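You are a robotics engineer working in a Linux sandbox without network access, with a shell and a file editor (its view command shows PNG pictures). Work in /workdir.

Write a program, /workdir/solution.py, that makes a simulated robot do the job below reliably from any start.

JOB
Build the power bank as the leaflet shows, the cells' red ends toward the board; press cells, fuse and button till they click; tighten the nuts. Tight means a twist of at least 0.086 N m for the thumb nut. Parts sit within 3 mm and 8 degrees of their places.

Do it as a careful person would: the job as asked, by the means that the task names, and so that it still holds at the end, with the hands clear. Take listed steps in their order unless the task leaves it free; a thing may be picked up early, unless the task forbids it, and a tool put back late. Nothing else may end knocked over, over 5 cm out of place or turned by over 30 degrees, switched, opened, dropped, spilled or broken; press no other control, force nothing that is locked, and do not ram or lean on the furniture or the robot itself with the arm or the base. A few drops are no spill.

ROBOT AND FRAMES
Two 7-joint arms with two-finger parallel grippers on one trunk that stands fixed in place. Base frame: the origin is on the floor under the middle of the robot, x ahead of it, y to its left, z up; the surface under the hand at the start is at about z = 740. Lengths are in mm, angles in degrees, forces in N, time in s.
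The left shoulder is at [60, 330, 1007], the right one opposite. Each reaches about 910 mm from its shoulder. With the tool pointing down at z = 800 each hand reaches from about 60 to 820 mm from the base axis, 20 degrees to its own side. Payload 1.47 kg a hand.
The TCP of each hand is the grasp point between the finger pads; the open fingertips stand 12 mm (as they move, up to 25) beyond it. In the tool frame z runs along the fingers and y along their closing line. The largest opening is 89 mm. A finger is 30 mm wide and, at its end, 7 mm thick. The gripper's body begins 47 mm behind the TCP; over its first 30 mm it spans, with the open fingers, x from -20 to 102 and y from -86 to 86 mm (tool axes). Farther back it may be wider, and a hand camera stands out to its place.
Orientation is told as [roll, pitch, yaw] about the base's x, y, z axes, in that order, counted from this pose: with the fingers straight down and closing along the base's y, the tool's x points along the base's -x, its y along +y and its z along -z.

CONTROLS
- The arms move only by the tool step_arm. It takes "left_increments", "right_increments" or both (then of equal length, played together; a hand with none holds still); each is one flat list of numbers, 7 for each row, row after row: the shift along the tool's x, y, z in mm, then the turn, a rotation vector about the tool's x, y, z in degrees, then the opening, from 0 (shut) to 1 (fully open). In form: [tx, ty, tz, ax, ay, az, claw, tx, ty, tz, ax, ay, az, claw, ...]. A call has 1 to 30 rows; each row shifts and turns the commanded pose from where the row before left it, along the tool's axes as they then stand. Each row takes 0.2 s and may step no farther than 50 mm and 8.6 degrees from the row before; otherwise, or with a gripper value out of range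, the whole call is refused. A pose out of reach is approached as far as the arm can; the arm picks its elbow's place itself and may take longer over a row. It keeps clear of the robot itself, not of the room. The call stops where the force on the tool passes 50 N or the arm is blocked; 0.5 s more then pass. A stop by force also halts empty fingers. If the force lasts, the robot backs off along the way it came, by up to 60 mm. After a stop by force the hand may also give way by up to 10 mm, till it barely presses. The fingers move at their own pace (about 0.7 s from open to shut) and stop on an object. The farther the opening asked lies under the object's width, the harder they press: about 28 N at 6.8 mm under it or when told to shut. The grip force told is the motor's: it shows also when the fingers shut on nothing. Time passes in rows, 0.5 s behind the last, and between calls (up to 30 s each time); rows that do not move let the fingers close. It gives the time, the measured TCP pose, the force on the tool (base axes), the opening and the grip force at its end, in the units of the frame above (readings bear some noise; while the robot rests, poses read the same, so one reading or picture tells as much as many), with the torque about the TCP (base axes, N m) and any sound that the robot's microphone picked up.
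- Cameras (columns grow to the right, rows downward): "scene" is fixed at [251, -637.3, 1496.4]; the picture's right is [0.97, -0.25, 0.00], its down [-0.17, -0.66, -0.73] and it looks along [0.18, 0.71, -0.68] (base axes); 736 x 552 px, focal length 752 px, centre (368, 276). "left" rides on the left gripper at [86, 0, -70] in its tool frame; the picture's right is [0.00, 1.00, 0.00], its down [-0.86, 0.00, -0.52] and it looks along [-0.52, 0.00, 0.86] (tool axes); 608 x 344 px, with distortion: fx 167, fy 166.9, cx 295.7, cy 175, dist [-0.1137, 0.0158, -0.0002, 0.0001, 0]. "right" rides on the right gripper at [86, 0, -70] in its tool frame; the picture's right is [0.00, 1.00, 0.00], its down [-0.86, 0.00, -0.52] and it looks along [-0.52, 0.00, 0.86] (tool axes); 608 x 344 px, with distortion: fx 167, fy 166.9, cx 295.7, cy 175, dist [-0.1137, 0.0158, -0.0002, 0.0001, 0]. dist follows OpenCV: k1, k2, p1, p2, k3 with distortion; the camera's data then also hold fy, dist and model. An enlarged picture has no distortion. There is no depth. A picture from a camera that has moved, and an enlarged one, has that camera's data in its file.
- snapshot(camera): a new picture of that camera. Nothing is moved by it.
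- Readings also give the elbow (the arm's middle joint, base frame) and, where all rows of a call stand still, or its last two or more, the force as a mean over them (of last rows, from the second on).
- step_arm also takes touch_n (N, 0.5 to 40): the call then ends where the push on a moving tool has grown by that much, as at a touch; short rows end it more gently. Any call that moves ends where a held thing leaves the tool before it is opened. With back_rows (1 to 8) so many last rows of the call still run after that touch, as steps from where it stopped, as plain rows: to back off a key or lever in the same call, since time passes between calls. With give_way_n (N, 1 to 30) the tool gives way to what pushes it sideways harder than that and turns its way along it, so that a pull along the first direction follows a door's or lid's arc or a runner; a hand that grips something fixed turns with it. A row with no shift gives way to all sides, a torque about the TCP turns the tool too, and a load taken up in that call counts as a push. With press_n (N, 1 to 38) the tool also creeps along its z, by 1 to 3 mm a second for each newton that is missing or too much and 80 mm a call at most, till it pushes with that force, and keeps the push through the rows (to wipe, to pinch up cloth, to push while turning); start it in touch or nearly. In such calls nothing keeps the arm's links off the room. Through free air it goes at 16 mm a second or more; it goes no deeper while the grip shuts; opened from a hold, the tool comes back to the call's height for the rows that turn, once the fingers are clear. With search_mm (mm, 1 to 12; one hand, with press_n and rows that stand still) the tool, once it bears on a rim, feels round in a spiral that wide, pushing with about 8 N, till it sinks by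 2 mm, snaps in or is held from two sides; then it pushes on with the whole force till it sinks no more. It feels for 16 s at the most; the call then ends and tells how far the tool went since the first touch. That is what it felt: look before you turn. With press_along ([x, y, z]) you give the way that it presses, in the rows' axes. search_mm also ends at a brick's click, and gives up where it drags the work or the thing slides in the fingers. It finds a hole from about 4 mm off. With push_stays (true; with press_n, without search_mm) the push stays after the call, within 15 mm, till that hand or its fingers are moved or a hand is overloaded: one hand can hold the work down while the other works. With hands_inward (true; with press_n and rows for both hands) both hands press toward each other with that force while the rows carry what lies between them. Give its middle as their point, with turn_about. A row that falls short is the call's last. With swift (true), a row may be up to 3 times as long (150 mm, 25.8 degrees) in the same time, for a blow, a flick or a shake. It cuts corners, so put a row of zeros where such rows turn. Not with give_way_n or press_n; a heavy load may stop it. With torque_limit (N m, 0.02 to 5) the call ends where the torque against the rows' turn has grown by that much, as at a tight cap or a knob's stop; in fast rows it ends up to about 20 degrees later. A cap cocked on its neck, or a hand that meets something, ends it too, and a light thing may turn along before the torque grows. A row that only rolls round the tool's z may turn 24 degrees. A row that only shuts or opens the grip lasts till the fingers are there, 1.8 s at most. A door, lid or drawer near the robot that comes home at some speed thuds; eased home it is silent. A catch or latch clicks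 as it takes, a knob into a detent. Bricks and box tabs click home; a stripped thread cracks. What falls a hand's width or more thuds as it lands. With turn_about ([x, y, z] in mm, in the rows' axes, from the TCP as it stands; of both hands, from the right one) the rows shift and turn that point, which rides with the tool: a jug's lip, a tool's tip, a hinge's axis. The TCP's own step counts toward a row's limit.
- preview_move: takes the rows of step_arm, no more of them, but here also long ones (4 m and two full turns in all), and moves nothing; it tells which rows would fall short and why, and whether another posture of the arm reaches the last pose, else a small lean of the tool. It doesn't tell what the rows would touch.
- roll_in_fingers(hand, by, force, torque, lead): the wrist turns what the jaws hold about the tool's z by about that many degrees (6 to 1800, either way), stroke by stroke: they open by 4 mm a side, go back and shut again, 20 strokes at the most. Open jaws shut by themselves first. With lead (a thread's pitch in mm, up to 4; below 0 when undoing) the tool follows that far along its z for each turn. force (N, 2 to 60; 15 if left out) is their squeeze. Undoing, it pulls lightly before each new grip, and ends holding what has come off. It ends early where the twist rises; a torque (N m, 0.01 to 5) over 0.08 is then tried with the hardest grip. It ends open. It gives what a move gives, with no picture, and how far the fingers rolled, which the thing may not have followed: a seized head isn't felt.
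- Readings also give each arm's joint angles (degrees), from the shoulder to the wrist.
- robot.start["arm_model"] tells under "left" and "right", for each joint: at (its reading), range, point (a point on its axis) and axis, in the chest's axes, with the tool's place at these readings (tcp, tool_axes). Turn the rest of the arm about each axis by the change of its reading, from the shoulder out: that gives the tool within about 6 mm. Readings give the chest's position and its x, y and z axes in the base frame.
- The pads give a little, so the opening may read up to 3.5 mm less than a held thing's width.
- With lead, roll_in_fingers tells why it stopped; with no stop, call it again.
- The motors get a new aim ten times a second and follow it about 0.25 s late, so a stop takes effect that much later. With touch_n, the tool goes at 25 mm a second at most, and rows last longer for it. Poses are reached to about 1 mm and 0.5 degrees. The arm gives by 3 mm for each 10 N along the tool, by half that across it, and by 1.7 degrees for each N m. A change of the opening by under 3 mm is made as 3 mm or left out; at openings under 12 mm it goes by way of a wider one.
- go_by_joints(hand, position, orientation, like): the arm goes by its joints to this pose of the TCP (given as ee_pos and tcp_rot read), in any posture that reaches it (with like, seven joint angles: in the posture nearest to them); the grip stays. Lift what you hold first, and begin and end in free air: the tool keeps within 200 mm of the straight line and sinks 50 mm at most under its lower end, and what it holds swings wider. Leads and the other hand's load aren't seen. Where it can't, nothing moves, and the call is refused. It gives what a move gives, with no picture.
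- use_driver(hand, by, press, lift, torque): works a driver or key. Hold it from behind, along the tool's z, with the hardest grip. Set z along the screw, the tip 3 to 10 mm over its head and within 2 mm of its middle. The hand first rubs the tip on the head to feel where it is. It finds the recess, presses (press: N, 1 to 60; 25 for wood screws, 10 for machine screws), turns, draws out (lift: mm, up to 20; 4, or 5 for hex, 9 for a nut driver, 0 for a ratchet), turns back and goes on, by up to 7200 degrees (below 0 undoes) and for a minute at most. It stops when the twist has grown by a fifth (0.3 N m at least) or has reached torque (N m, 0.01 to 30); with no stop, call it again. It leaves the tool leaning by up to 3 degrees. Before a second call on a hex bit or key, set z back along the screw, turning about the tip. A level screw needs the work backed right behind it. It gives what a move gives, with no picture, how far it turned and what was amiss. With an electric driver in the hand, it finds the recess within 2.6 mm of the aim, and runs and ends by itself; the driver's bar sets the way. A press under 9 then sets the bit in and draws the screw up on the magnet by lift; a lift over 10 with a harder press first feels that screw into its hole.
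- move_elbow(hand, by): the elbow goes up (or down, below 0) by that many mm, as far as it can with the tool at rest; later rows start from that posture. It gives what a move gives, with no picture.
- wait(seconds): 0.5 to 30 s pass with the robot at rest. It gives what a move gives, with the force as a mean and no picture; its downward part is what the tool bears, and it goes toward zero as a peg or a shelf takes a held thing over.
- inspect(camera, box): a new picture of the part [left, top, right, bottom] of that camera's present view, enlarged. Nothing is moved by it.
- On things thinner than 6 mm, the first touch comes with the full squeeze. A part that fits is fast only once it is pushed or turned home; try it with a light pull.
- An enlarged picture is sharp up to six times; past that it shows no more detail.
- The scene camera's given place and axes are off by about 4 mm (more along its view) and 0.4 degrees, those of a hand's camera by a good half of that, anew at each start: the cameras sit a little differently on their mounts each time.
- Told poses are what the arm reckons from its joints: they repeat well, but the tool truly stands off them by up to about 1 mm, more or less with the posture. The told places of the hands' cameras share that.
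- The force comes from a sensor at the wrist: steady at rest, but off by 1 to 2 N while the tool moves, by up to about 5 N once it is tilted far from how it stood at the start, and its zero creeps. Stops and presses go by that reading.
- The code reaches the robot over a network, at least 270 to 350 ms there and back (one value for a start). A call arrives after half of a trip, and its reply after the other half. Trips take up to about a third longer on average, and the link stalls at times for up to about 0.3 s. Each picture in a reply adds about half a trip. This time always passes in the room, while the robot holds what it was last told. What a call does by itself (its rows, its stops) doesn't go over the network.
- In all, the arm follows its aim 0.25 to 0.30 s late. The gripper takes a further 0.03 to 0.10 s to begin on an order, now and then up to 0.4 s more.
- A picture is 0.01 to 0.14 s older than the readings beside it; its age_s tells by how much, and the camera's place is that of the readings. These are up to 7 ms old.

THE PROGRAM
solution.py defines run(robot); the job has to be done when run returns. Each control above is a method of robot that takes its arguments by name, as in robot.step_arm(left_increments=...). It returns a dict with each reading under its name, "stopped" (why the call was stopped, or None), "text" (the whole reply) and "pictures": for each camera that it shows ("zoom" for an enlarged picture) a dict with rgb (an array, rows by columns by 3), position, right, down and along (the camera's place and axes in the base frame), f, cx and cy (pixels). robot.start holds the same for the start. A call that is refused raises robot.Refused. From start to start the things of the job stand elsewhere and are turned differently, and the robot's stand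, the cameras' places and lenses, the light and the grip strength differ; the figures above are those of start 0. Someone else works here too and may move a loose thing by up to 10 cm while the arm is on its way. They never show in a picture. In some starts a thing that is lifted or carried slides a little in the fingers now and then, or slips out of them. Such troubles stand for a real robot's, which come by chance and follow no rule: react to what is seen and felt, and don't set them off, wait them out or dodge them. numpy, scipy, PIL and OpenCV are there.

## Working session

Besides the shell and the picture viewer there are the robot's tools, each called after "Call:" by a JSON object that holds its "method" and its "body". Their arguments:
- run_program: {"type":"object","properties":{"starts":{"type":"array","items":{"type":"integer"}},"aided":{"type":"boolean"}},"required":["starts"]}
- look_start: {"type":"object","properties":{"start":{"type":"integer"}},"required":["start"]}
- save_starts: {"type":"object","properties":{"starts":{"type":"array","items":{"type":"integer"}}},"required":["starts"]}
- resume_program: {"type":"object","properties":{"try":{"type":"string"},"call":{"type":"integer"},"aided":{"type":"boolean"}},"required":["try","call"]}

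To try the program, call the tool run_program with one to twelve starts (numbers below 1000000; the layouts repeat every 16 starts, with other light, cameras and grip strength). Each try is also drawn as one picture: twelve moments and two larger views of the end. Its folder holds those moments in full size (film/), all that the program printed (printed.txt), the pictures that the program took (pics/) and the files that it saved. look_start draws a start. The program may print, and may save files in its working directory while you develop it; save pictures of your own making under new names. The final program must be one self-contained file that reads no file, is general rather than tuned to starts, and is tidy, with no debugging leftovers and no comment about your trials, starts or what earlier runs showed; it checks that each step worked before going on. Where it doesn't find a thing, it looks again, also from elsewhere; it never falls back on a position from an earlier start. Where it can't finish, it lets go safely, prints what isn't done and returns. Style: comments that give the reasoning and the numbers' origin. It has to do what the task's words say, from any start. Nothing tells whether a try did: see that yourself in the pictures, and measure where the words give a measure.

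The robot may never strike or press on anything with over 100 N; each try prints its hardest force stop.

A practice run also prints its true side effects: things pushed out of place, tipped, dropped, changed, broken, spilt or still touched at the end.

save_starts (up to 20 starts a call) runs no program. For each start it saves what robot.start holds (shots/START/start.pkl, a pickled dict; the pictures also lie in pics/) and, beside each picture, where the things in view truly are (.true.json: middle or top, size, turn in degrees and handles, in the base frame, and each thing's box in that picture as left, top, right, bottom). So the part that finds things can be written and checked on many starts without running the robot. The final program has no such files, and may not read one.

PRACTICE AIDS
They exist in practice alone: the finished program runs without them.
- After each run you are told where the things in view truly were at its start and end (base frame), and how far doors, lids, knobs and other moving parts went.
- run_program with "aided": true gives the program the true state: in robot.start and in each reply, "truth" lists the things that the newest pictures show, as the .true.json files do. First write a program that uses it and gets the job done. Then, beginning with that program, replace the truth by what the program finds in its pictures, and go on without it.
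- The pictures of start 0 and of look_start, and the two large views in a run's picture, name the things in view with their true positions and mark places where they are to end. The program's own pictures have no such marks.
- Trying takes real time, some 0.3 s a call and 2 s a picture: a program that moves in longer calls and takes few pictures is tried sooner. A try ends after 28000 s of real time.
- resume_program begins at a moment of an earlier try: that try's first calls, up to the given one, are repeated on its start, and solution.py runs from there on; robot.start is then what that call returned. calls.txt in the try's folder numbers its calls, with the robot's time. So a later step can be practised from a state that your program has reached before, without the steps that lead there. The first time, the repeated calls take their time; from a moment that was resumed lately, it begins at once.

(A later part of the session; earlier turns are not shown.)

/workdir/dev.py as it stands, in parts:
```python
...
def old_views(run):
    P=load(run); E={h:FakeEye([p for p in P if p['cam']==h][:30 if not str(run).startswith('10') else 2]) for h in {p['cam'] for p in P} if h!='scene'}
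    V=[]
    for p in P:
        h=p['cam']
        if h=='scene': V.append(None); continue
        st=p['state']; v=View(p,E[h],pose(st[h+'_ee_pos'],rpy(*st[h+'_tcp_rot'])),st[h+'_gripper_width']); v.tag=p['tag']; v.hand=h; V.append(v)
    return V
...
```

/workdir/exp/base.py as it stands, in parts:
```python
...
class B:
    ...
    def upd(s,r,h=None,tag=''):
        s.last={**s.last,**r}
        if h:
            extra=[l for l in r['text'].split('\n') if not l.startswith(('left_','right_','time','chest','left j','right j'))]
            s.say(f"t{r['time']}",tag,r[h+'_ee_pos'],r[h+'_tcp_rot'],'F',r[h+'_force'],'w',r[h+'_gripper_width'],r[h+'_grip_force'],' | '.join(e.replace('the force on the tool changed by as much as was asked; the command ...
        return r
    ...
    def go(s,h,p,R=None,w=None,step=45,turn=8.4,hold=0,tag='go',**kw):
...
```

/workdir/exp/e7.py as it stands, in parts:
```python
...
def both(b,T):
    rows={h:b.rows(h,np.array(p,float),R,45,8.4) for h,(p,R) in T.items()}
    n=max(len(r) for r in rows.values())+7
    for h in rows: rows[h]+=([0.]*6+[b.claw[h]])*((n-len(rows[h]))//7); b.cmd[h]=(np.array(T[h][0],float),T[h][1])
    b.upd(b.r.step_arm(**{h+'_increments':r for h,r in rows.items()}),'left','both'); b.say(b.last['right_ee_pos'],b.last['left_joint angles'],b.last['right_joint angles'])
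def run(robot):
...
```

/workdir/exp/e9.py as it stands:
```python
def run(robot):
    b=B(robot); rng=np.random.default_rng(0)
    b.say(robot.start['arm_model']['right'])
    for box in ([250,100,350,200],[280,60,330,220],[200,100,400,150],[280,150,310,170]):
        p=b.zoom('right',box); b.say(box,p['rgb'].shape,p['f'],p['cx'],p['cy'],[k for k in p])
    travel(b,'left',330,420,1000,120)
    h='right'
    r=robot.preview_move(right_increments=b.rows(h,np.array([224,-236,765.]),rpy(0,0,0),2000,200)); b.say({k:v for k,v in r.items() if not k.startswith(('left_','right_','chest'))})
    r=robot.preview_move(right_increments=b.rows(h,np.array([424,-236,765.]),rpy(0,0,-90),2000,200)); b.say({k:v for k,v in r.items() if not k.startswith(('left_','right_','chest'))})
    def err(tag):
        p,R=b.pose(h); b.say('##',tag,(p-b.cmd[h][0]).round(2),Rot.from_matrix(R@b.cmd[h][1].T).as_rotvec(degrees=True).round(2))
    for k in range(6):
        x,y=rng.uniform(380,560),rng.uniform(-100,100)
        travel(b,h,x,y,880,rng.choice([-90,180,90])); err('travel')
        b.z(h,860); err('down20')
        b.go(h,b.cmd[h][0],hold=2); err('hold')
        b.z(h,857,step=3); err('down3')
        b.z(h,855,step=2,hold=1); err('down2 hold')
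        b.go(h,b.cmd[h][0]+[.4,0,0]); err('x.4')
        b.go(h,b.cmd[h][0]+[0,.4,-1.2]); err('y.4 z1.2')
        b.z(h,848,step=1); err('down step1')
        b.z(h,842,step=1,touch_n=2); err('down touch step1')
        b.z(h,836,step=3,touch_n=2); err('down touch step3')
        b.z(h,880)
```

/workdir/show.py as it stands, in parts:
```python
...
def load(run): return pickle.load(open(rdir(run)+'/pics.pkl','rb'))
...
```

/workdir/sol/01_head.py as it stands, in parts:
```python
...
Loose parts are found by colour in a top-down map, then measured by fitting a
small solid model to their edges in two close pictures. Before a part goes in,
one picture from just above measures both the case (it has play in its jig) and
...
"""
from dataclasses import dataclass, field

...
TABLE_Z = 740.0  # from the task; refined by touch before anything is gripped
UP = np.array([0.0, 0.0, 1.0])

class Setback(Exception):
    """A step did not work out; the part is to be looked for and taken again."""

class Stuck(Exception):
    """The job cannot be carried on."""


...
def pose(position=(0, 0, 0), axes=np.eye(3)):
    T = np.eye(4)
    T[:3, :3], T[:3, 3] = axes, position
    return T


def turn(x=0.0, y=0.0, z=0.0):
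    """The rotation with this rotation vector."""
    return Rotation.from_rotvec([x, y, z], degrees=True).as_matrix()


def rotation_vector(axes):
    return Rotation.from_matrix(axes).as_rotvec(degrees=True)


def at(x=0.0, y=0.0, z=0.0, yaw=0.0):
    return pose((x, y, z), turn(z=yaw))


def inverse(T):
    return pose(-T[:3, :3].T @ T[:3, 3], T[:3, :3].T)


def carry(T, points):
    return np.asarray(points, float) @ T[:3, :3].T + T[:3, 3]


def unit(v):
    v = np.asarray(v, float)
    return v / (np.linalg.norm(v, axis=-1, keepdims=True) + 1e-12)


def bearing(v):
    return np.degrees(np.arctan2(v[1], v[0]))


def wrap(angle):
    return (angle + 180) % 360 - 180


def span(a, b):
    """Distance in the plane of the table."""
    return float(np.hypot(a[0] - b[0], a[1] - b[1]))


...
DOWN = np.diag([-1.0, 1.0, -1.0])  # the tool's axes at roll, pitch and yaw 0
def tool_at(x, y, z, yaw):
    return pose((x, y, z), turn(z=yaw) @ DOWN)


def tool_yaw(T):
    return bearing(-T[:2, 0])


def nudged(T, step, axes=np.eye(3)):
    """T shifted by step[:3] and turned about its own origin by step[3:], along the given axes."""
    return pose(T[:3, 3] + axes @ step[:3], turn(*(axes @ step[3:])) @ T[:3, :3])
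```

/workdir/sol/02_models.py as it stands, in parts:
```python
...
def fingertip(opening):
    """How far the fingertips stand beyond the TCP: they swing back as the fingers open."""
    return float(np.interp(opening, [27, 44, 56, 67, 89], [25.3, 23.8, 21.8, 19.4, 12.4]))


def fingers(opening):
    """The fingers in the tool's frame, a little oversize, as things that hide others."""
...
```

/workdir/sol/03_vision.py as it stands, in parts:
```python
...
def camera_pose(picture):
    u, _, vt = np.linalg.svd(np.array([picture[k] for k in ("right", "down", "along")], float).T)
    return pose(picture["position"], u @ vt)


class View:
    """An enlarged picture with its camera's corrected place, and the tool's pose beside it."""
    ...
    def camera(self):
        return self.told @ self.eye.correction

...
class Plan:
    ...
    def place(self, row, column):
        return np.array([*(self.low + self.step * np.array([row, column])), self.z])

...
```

View /workdir/pics/m.png

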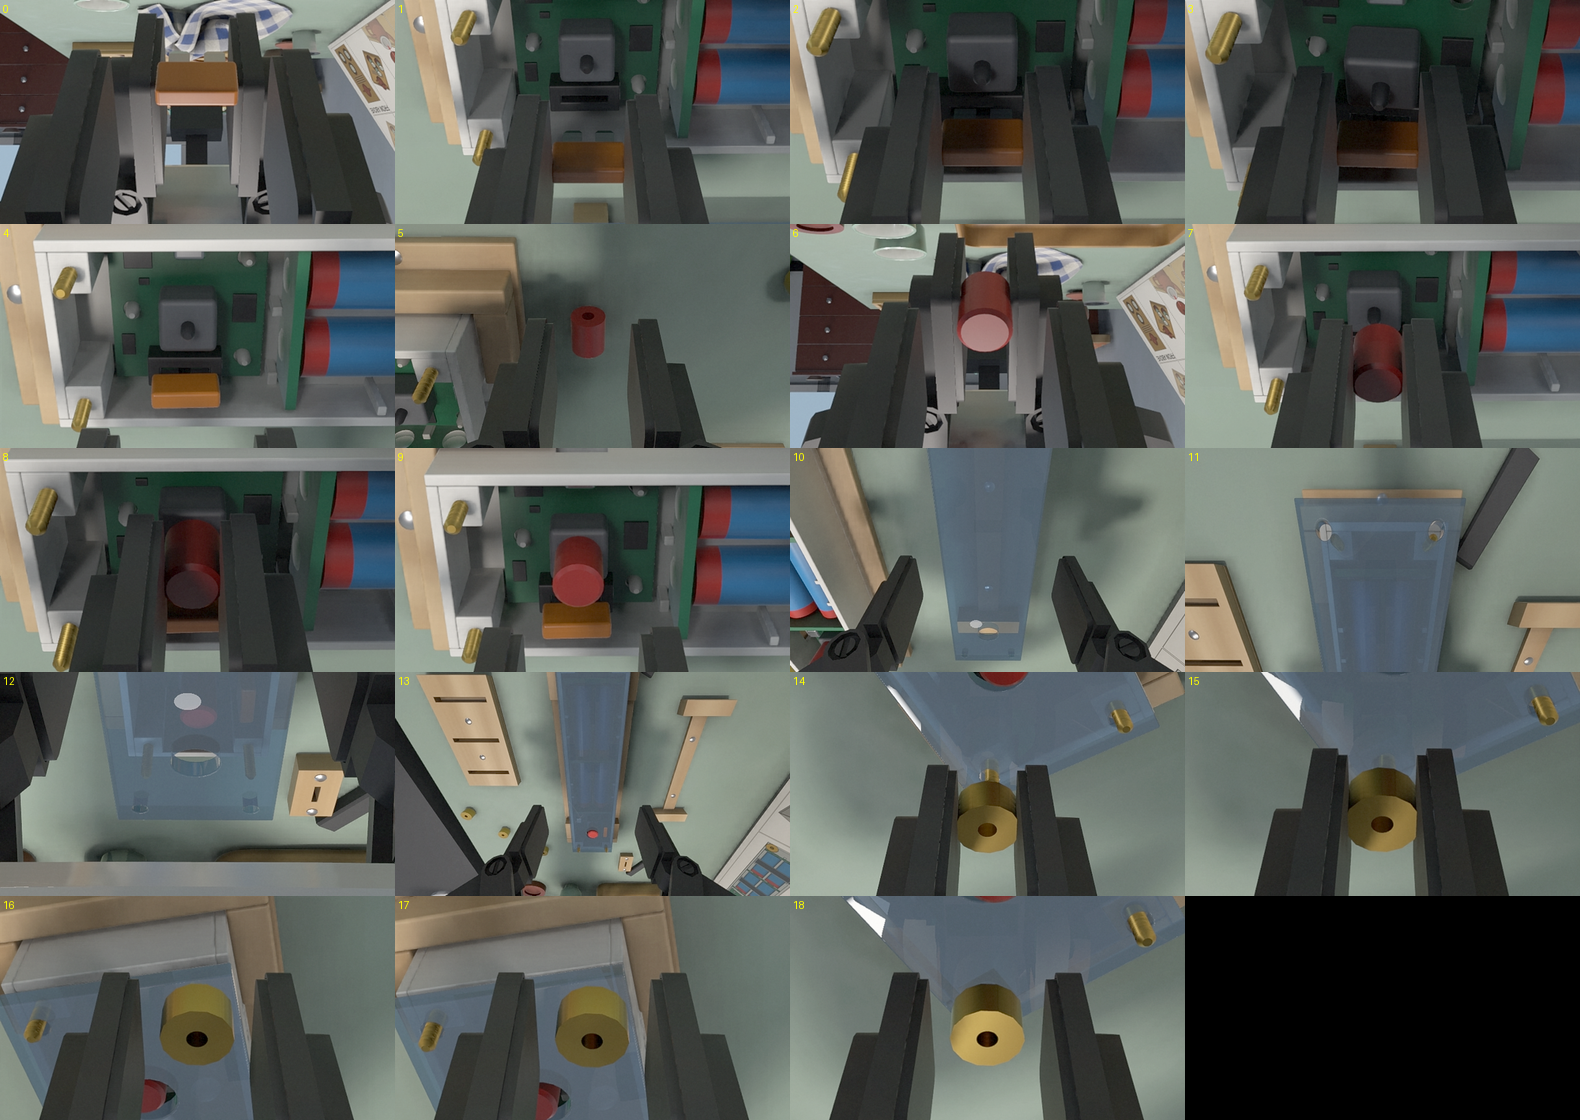

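```bash
cd /workdir && cat > sol/04_arm.py <<'E'
# ---------------------------------------------------------------- arms and their cameras

OPEN = 88.7
WRIST = 247            # from the TCP back to the wrist, by the arm's model
NEAREST, FARTHEST = 275, 704  # the wrist's range from the shoulder, a little within what the arm can do
CARRY_Z = TABLE_Z + 60  # nothing of the kit stands higher than 53 mm


def between(start, goal, step):
    """Poses along the straight way, at most this far and 8 degrees apart."""
    way = np.concatenate([goal[:3, 3] - start[:3, 3], rotation_vector(goal[:3, :3] @ start[:3, :3].T)])
    count = int(np.ceil(max(np.linalg.norm(way[:3]) / step, np.linalg.norm(way[3:]) / 8, 1e-6)))
    return [nudged(start, way * (i + 1) / count) for i in range(count)]


def backed(T, distance):
    """The tool drawn back along its fingers."""
    return T @ at(z=-distance)


def raised(T, distance):
    return at(z=distance) @ T


class Eye:
    """A hand's camera."""

    def __init__(self, arm):
        self.arm, self.lens = arm, arm.robot.start["pictures"][arm.hand]
        self.mount = inverse(arm.tool) @ camera_pose(self.lens)
        self.correction, self.table_colour = np.eye(4), None

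    def look(self, points):
        """An enlarged view that holds these points."""
        arm, lens = self.arm, self.lens
        q = carry(inverse(arm.tool @ self.mount), points)
        flat = q[:, :2] / np.maximum(q[:, 2:], 20)
        square = np.minimum((flat ** 2).sum(1, keepdims=True), 4)
        uv = [lens["cx"], lens["cy"]] + lens["f"] * flat * (1 + lens["dist"][0] * square + lens["dist"][1] * square ** 2)
        size = np.array(lens["rgb"].shape[1::-1], float)
        low, high = np.clip(uv.min(0), 0, size), np.clip(uv.max(0), 0, size)
        half = size * np.clip(((high - low) / size).max(), 1 / 6, 1) / 2  # sharp up to six times
        middle = np.clip((low + high) / 2, half, size - half)
        box = [float(v) for v in (*(middle - half), *(middle + half))]
        picture = arm.robot.inspect(camera=arm.hand, box=box)["pictures"]["zoom"]
        return View(picture, self, camera_pose(picture) @ inverse(self.mount), arm.opening)


@dataclass
class Held:
    model: Model
    pose: np.ndarray  # in the tool's frame


class Arm:
    """One arm. Each has its own idea of the case's and the table's place, as its told poses are off by a millimetre."""

    def __init__(self, robot, hand):
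        self.robot, self.hand, self.side = robot, hand, 1 if hand == "left" else -1
        self.shoulder = np.array([60.0, 330.0 * self.side, 1007.0])
        self.read(robot.start)
        self.aim, self.asked = self.tool, OPEN  # the commanded pose and opening
        self.eye, self.held, self.case = Eye(self), None, None
        self.table_z, self.parked = TABLE_Z, False

    def read(self, reply):
        axes = Rotation.from_euler("xyz", reply[self.hand + "_tcp_rot"], degrees=True).as_matrix() @ DOWN
        self.tool = pose(reply[self.hand + "_ee_pos"], axes)
        self.opening, self.joints = reply[self.hand + "_gripper_width"], reply[self.hand + "_joint angles"]
        self.clicked = any(sound in reply["text"].partition("heard")[2] for sound in ("snap", "click"))

    def wrist(self, T):
        return T[:3, 3] - WRIST * T[:3, 2] - self.shoulder

    def roll(self, T):
        """The last joint's angle at this pose, with the elbow straight up."""
        return wrap(self.side * (tool_yaw(T) - bearing(self.wrist(T))) - 180)

    def strain(self, T):
        """How awkward the pose is: about 0 to 1, or infinite where the arm should not go."""
        wrist, roll = self.wrist(T), abs(self.roll(T))
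        # Near the last joint's limit of 175 degrees the elbow swings far out to spare it.
        if np.hypot(*wrist[:2]) < NEAREST or np.linalg.norm(wrist) > FARTHEST or roll > 150 or T[1, 3] * self.side < -280:
            return np.inf
        return (roll / 200) ** 2 + ((np.linalg.norm(wrist) - 480) / 400) ** 2

    def follow(self, path, **options):
        """Moves through these poses. Tells whether a touch (touch_n) ended the move."""
        self.parked = False
        for first in range(0, len(path), 30):
            poses, rows = [self.aim] + path[first:first + 30], []
            for step in (inverse(a) @ b for a, b in zip(poses, poses[1:])):
                rows += [float(v) for v in (*step[:3, 3], *rotation_vector(step[:3, :3]), self.asked / OPEN)]
            reply = self.robot.step_arm(**{self.hand + "_increments": rows}, **options)
            self.read(reply)
            why, self.aim = reply["stopped"], self.tool
            if why and "as much as was asked" in why:
                return True
            if self.held and self.opening < 1:
                raise Dropped(carry(self.tool, self.held.pose[:3, 3]))
            if why:
                raise Setback(f"the {self.hand} arm stopped: {why}")
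            if "press_n" not in options:
                if np.linalg.norm(self.tool[:3, 3] - poses[-1][:3, 3]) > 6:
                    raise Setback(f"the {self.hand} arm fell short")
                # The reading has its jitter and the commanded pose its drift: the truth lies between.
                self.aim = nudged(poses[-1], np.concatenate([
                    self.tool[:3, 3] - poses[-1][:3, 3], rotation_vector(self.tool[:3, :3] @ poses[-1][:3, :3].T)]) / 2)
        return False

    def move(self, goal, step=40):
        self.follow(between(self.aim, goal, step))

    def feel(self, goal, near):
        """Goes toward goal along the fingers, slowly over the last `near` mm; gives how much of the way was left."""
        # The arm runs on for a third of a second after a touch, and each millimetre adds 3 N.
        turn_in = backed(goal, near)
        path = between(self.aim, turn_in, 5) if self.left(goal) > near + 0.5 else [backed(goal, self.left(goal) - 0.5)]
        touched = self.follow(path + between(path[-1], goal, 1.2), touch_n=3)
        return self.left(goal) if touched else 0.0

    def left(self, goal):
        return float((goal[:3, 3] - self.tool[:3, 3]) @ goal[:3, 2])

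    def press(self, force):
        self.follow([self.aim] * 2, press_n=force)

    def grip(self, opening):
        self.asked = min(opening, OPEN)
        if opening:
            self.held = None
        self.follow([self.aim])

    def lowest(self, T):
        """The height of the fingertips, or of what they hold, with the tool at T."""
        points = [(x, 0, fingertip(0)) for x in (-15, 15)]
        if self.held:
            points += list(carry(self.held.pose, self.held.model.corners))
        return carry(T, points)[:, 2].min()

    def above(self, T, z=CARRY_Z):
        return raised(T, max(0.0, z - self.lowest(T)))

    def rise(self):
        if self.lowest(self.aim) < CARRY_Z - 5:
            self.move(self.above(self.aim), 25)

    def travel(self, goal, opening=None):
        """Goes to goal over everything, turning the way that the last joint has room for, and comes to rest."""
        self.rise()
        self.asked = self.asked if opening is None else min(opening, OPEN)
        start = self.aim
        swing = wrap(tool_yaw(goal) - tool_yaw(start))
        room = bearing(self.wrist(goal)) - bearing(self.wrist(start)) + self.side * (self.roll(goal) - self.joints[6])
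        swing += 360 * round((room - swing) / 360)
        lean = rotation_vector(start[:3, :3].T @ turn(z=-swing) @ goal[:3, :3])
        shift = goal[:3, 3] - start[:3, 3]
        count = int(np.ceil(max(np.hypot(span(shift, (0, 0)), 2 * shift[2]) / 40, (abs(swing) + np.linalg.norm(lean)) / 8, 1)))
        keep_out = min(300, *(np.hypot(*self.wrist(T)[:2]) for T in (start, goal)))
        path = []
        for t in np.arange(1, count + 1) / count:
            high = t * t if shift[2] < 0 else t * (2 - t)  # stay high for as long as possible
            T = pose(start[:3, 3] + shift * [t, t, high], turn(z=swing * t) @ start[:3, :3] @ turn(*lean * t))
            wrist = self.wrist(T)[:2]
            T[:2, 3] += unit(wrist) * max(0.0, keep_out - np.linalg.norm(wrist))
            path += between(path[-1] if path else start, T, 48)
        self.follow(path + [goal])

    def park(self):
        """Beside the robot and high up, out of the other arm's way."""
        if not self.parked:
            goal = tool_at(300, 500 * self.side, 1000, 180 + 35 * self.side)
            self.travel(goal)
            if abs(self.joints[2]) > 45:  # the elbow has swung out on the way
                self.read(self.robot.go_by_joints(hand=self.hand, position=goal[:3, 3].tolist(),
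                                                  orientation=[0, 0, tool_yaw(goal)], like=[35 * self.side, -10, 0, 120, 0, 70, 0]))
                self.aim = self.tool
            self.parked = True


E
python3 - <<'E'
s=open('/workdir/sol/01_head.py').read()
s=s.replace('''class Stuck(''','''class Dropped(Setback):
    """The part left the fingers at this place."""

    def __init__(self, place):
        super().__init__("it slipped out of the fingers")
        self.place = place


class Stuck(''').replace("UP = np.array([0.0, 0.0, 1.0])","X, Y, UP = np.eye(3)").replace("from dataclasses import","from copy import copy\nfrom dataclasses import")
open('/workdir/sol/01_head.py','w').write(s)
E
grep -h "joints" runs/011_start2/log.txt | head -5; grep -h "left the" runs/011_*/log.txt | cut -c1-400; python3 - <<'E'
import pickle
d=pickle.load(open('/workdir/shots/0/start.pkl','rb')); print(d.keys()); print(repr(d['text'])[:300]); print(d['arm_model']['left'])
E
```

```text
   joints [12.5, -42.9, -24.0, 144.5, -16.5, 76.4, -61.6] [-96.0, 386.0, 1254.1]
   joints [30.5, -50.2, -36.0, 143.3, -27.1, 82.0, -50.5] [-95.1, -457.1, 1227.0]
   joints [29.9, -22.2, -8.5, 163.7, -5.5, 38.7, 26.2] [10.1, -368.0, 1297.9]
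   joints [27.8, 11.9, -13.7, 126.9, 4.3, 41.9, 11.1] [164.0, -289.2, 1283.2]
   joints [26.7, 2.4, -14.5, 139.3, 1.1, 38.4, 11.3] [121.9, -313.0, 1297.9]
t160.4 go [454.1, 60.7, 831.3] [0.1, 0.0, -180.0] F [-0.1, 0.2, 0.1] w 0.0 21.6 stopped in row 1 (left hand): the held thing left the tool; the commanded pose is now the measured one
dict_keys(['stopped', 'text', 'time', 'left_ee_pos', 'left_tcp_rot', 'left_force', 'left_moment', 'left_gripper_width', 'left_grip_force', 'left_joint angles', 'left_elbow', 'right_ee_pos', 'right_tcp_rot', 'right_force', 'right_moment', 'right_gripper_width', 'right_grip_force', 'right_joint angles', 'right_elbow', 'chest position', 'chest axes', 'pictures', 'arm_model'])
'time: 0.0\nleft_ee_pos: [388.4, 251.8, 1070.5]\nleft_tcp_rot: [-0.2, -0.1, 0.0]\nleft_force: [0.0, 0.0, 0.0]\nleft_moment: [0.0, 0.0, 0.0]\nleft_gripper_width: 88.7\nleft_grip_force: 0.1\nleft_joint angles: [81.8, -46.9, -45.0, 123.9, -31.1, 92.6, -134.1]\nleft_elbow: [70.2, 522.1, 1234.1]\nright_e
{'at': [81.8, -46.92, -44.98, 123.85, -31.1, 92.57, -134.15], 'range': [[-175.0, 175.0], [-116.0, 118.0], [-175.0, 175.0], [-3.0, 181.0], [-175.0, 175.0], [-95.0, 178.0], [-175.0, 175.0]], 'point': [[60.0, 330.0, 0.0], [60.0, 330.0, 0.0], [29.5, 541.8, 200.1], [69.8, 522.0, 227.3], [334.8, 307.0, 310.1], [334.8, 307.0, 310.1], [388.0, 252.2, 213.4]], 'axis': [[0.0, 0.0, -1.0], [0.9898, 0.1426, 0.0], [0.1042, -0.7229, -0.6831], [0.6312, 0.5788, -0.5163], [-0.6963, 0.7161, -0.0485], [0.717, 0.6971, -0.0005], [-0.0023, 0.003, 1.0]], 'slides': [False, False, False, False, False, False, False], 'tcp': [388.3, 251.7, 63.6], 'tool_axes': [[-1.0, -0.0008, -0.0023], [-0.0008, 1.0, -0.003], [0.0023, -0.003, -1.0]]}
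```

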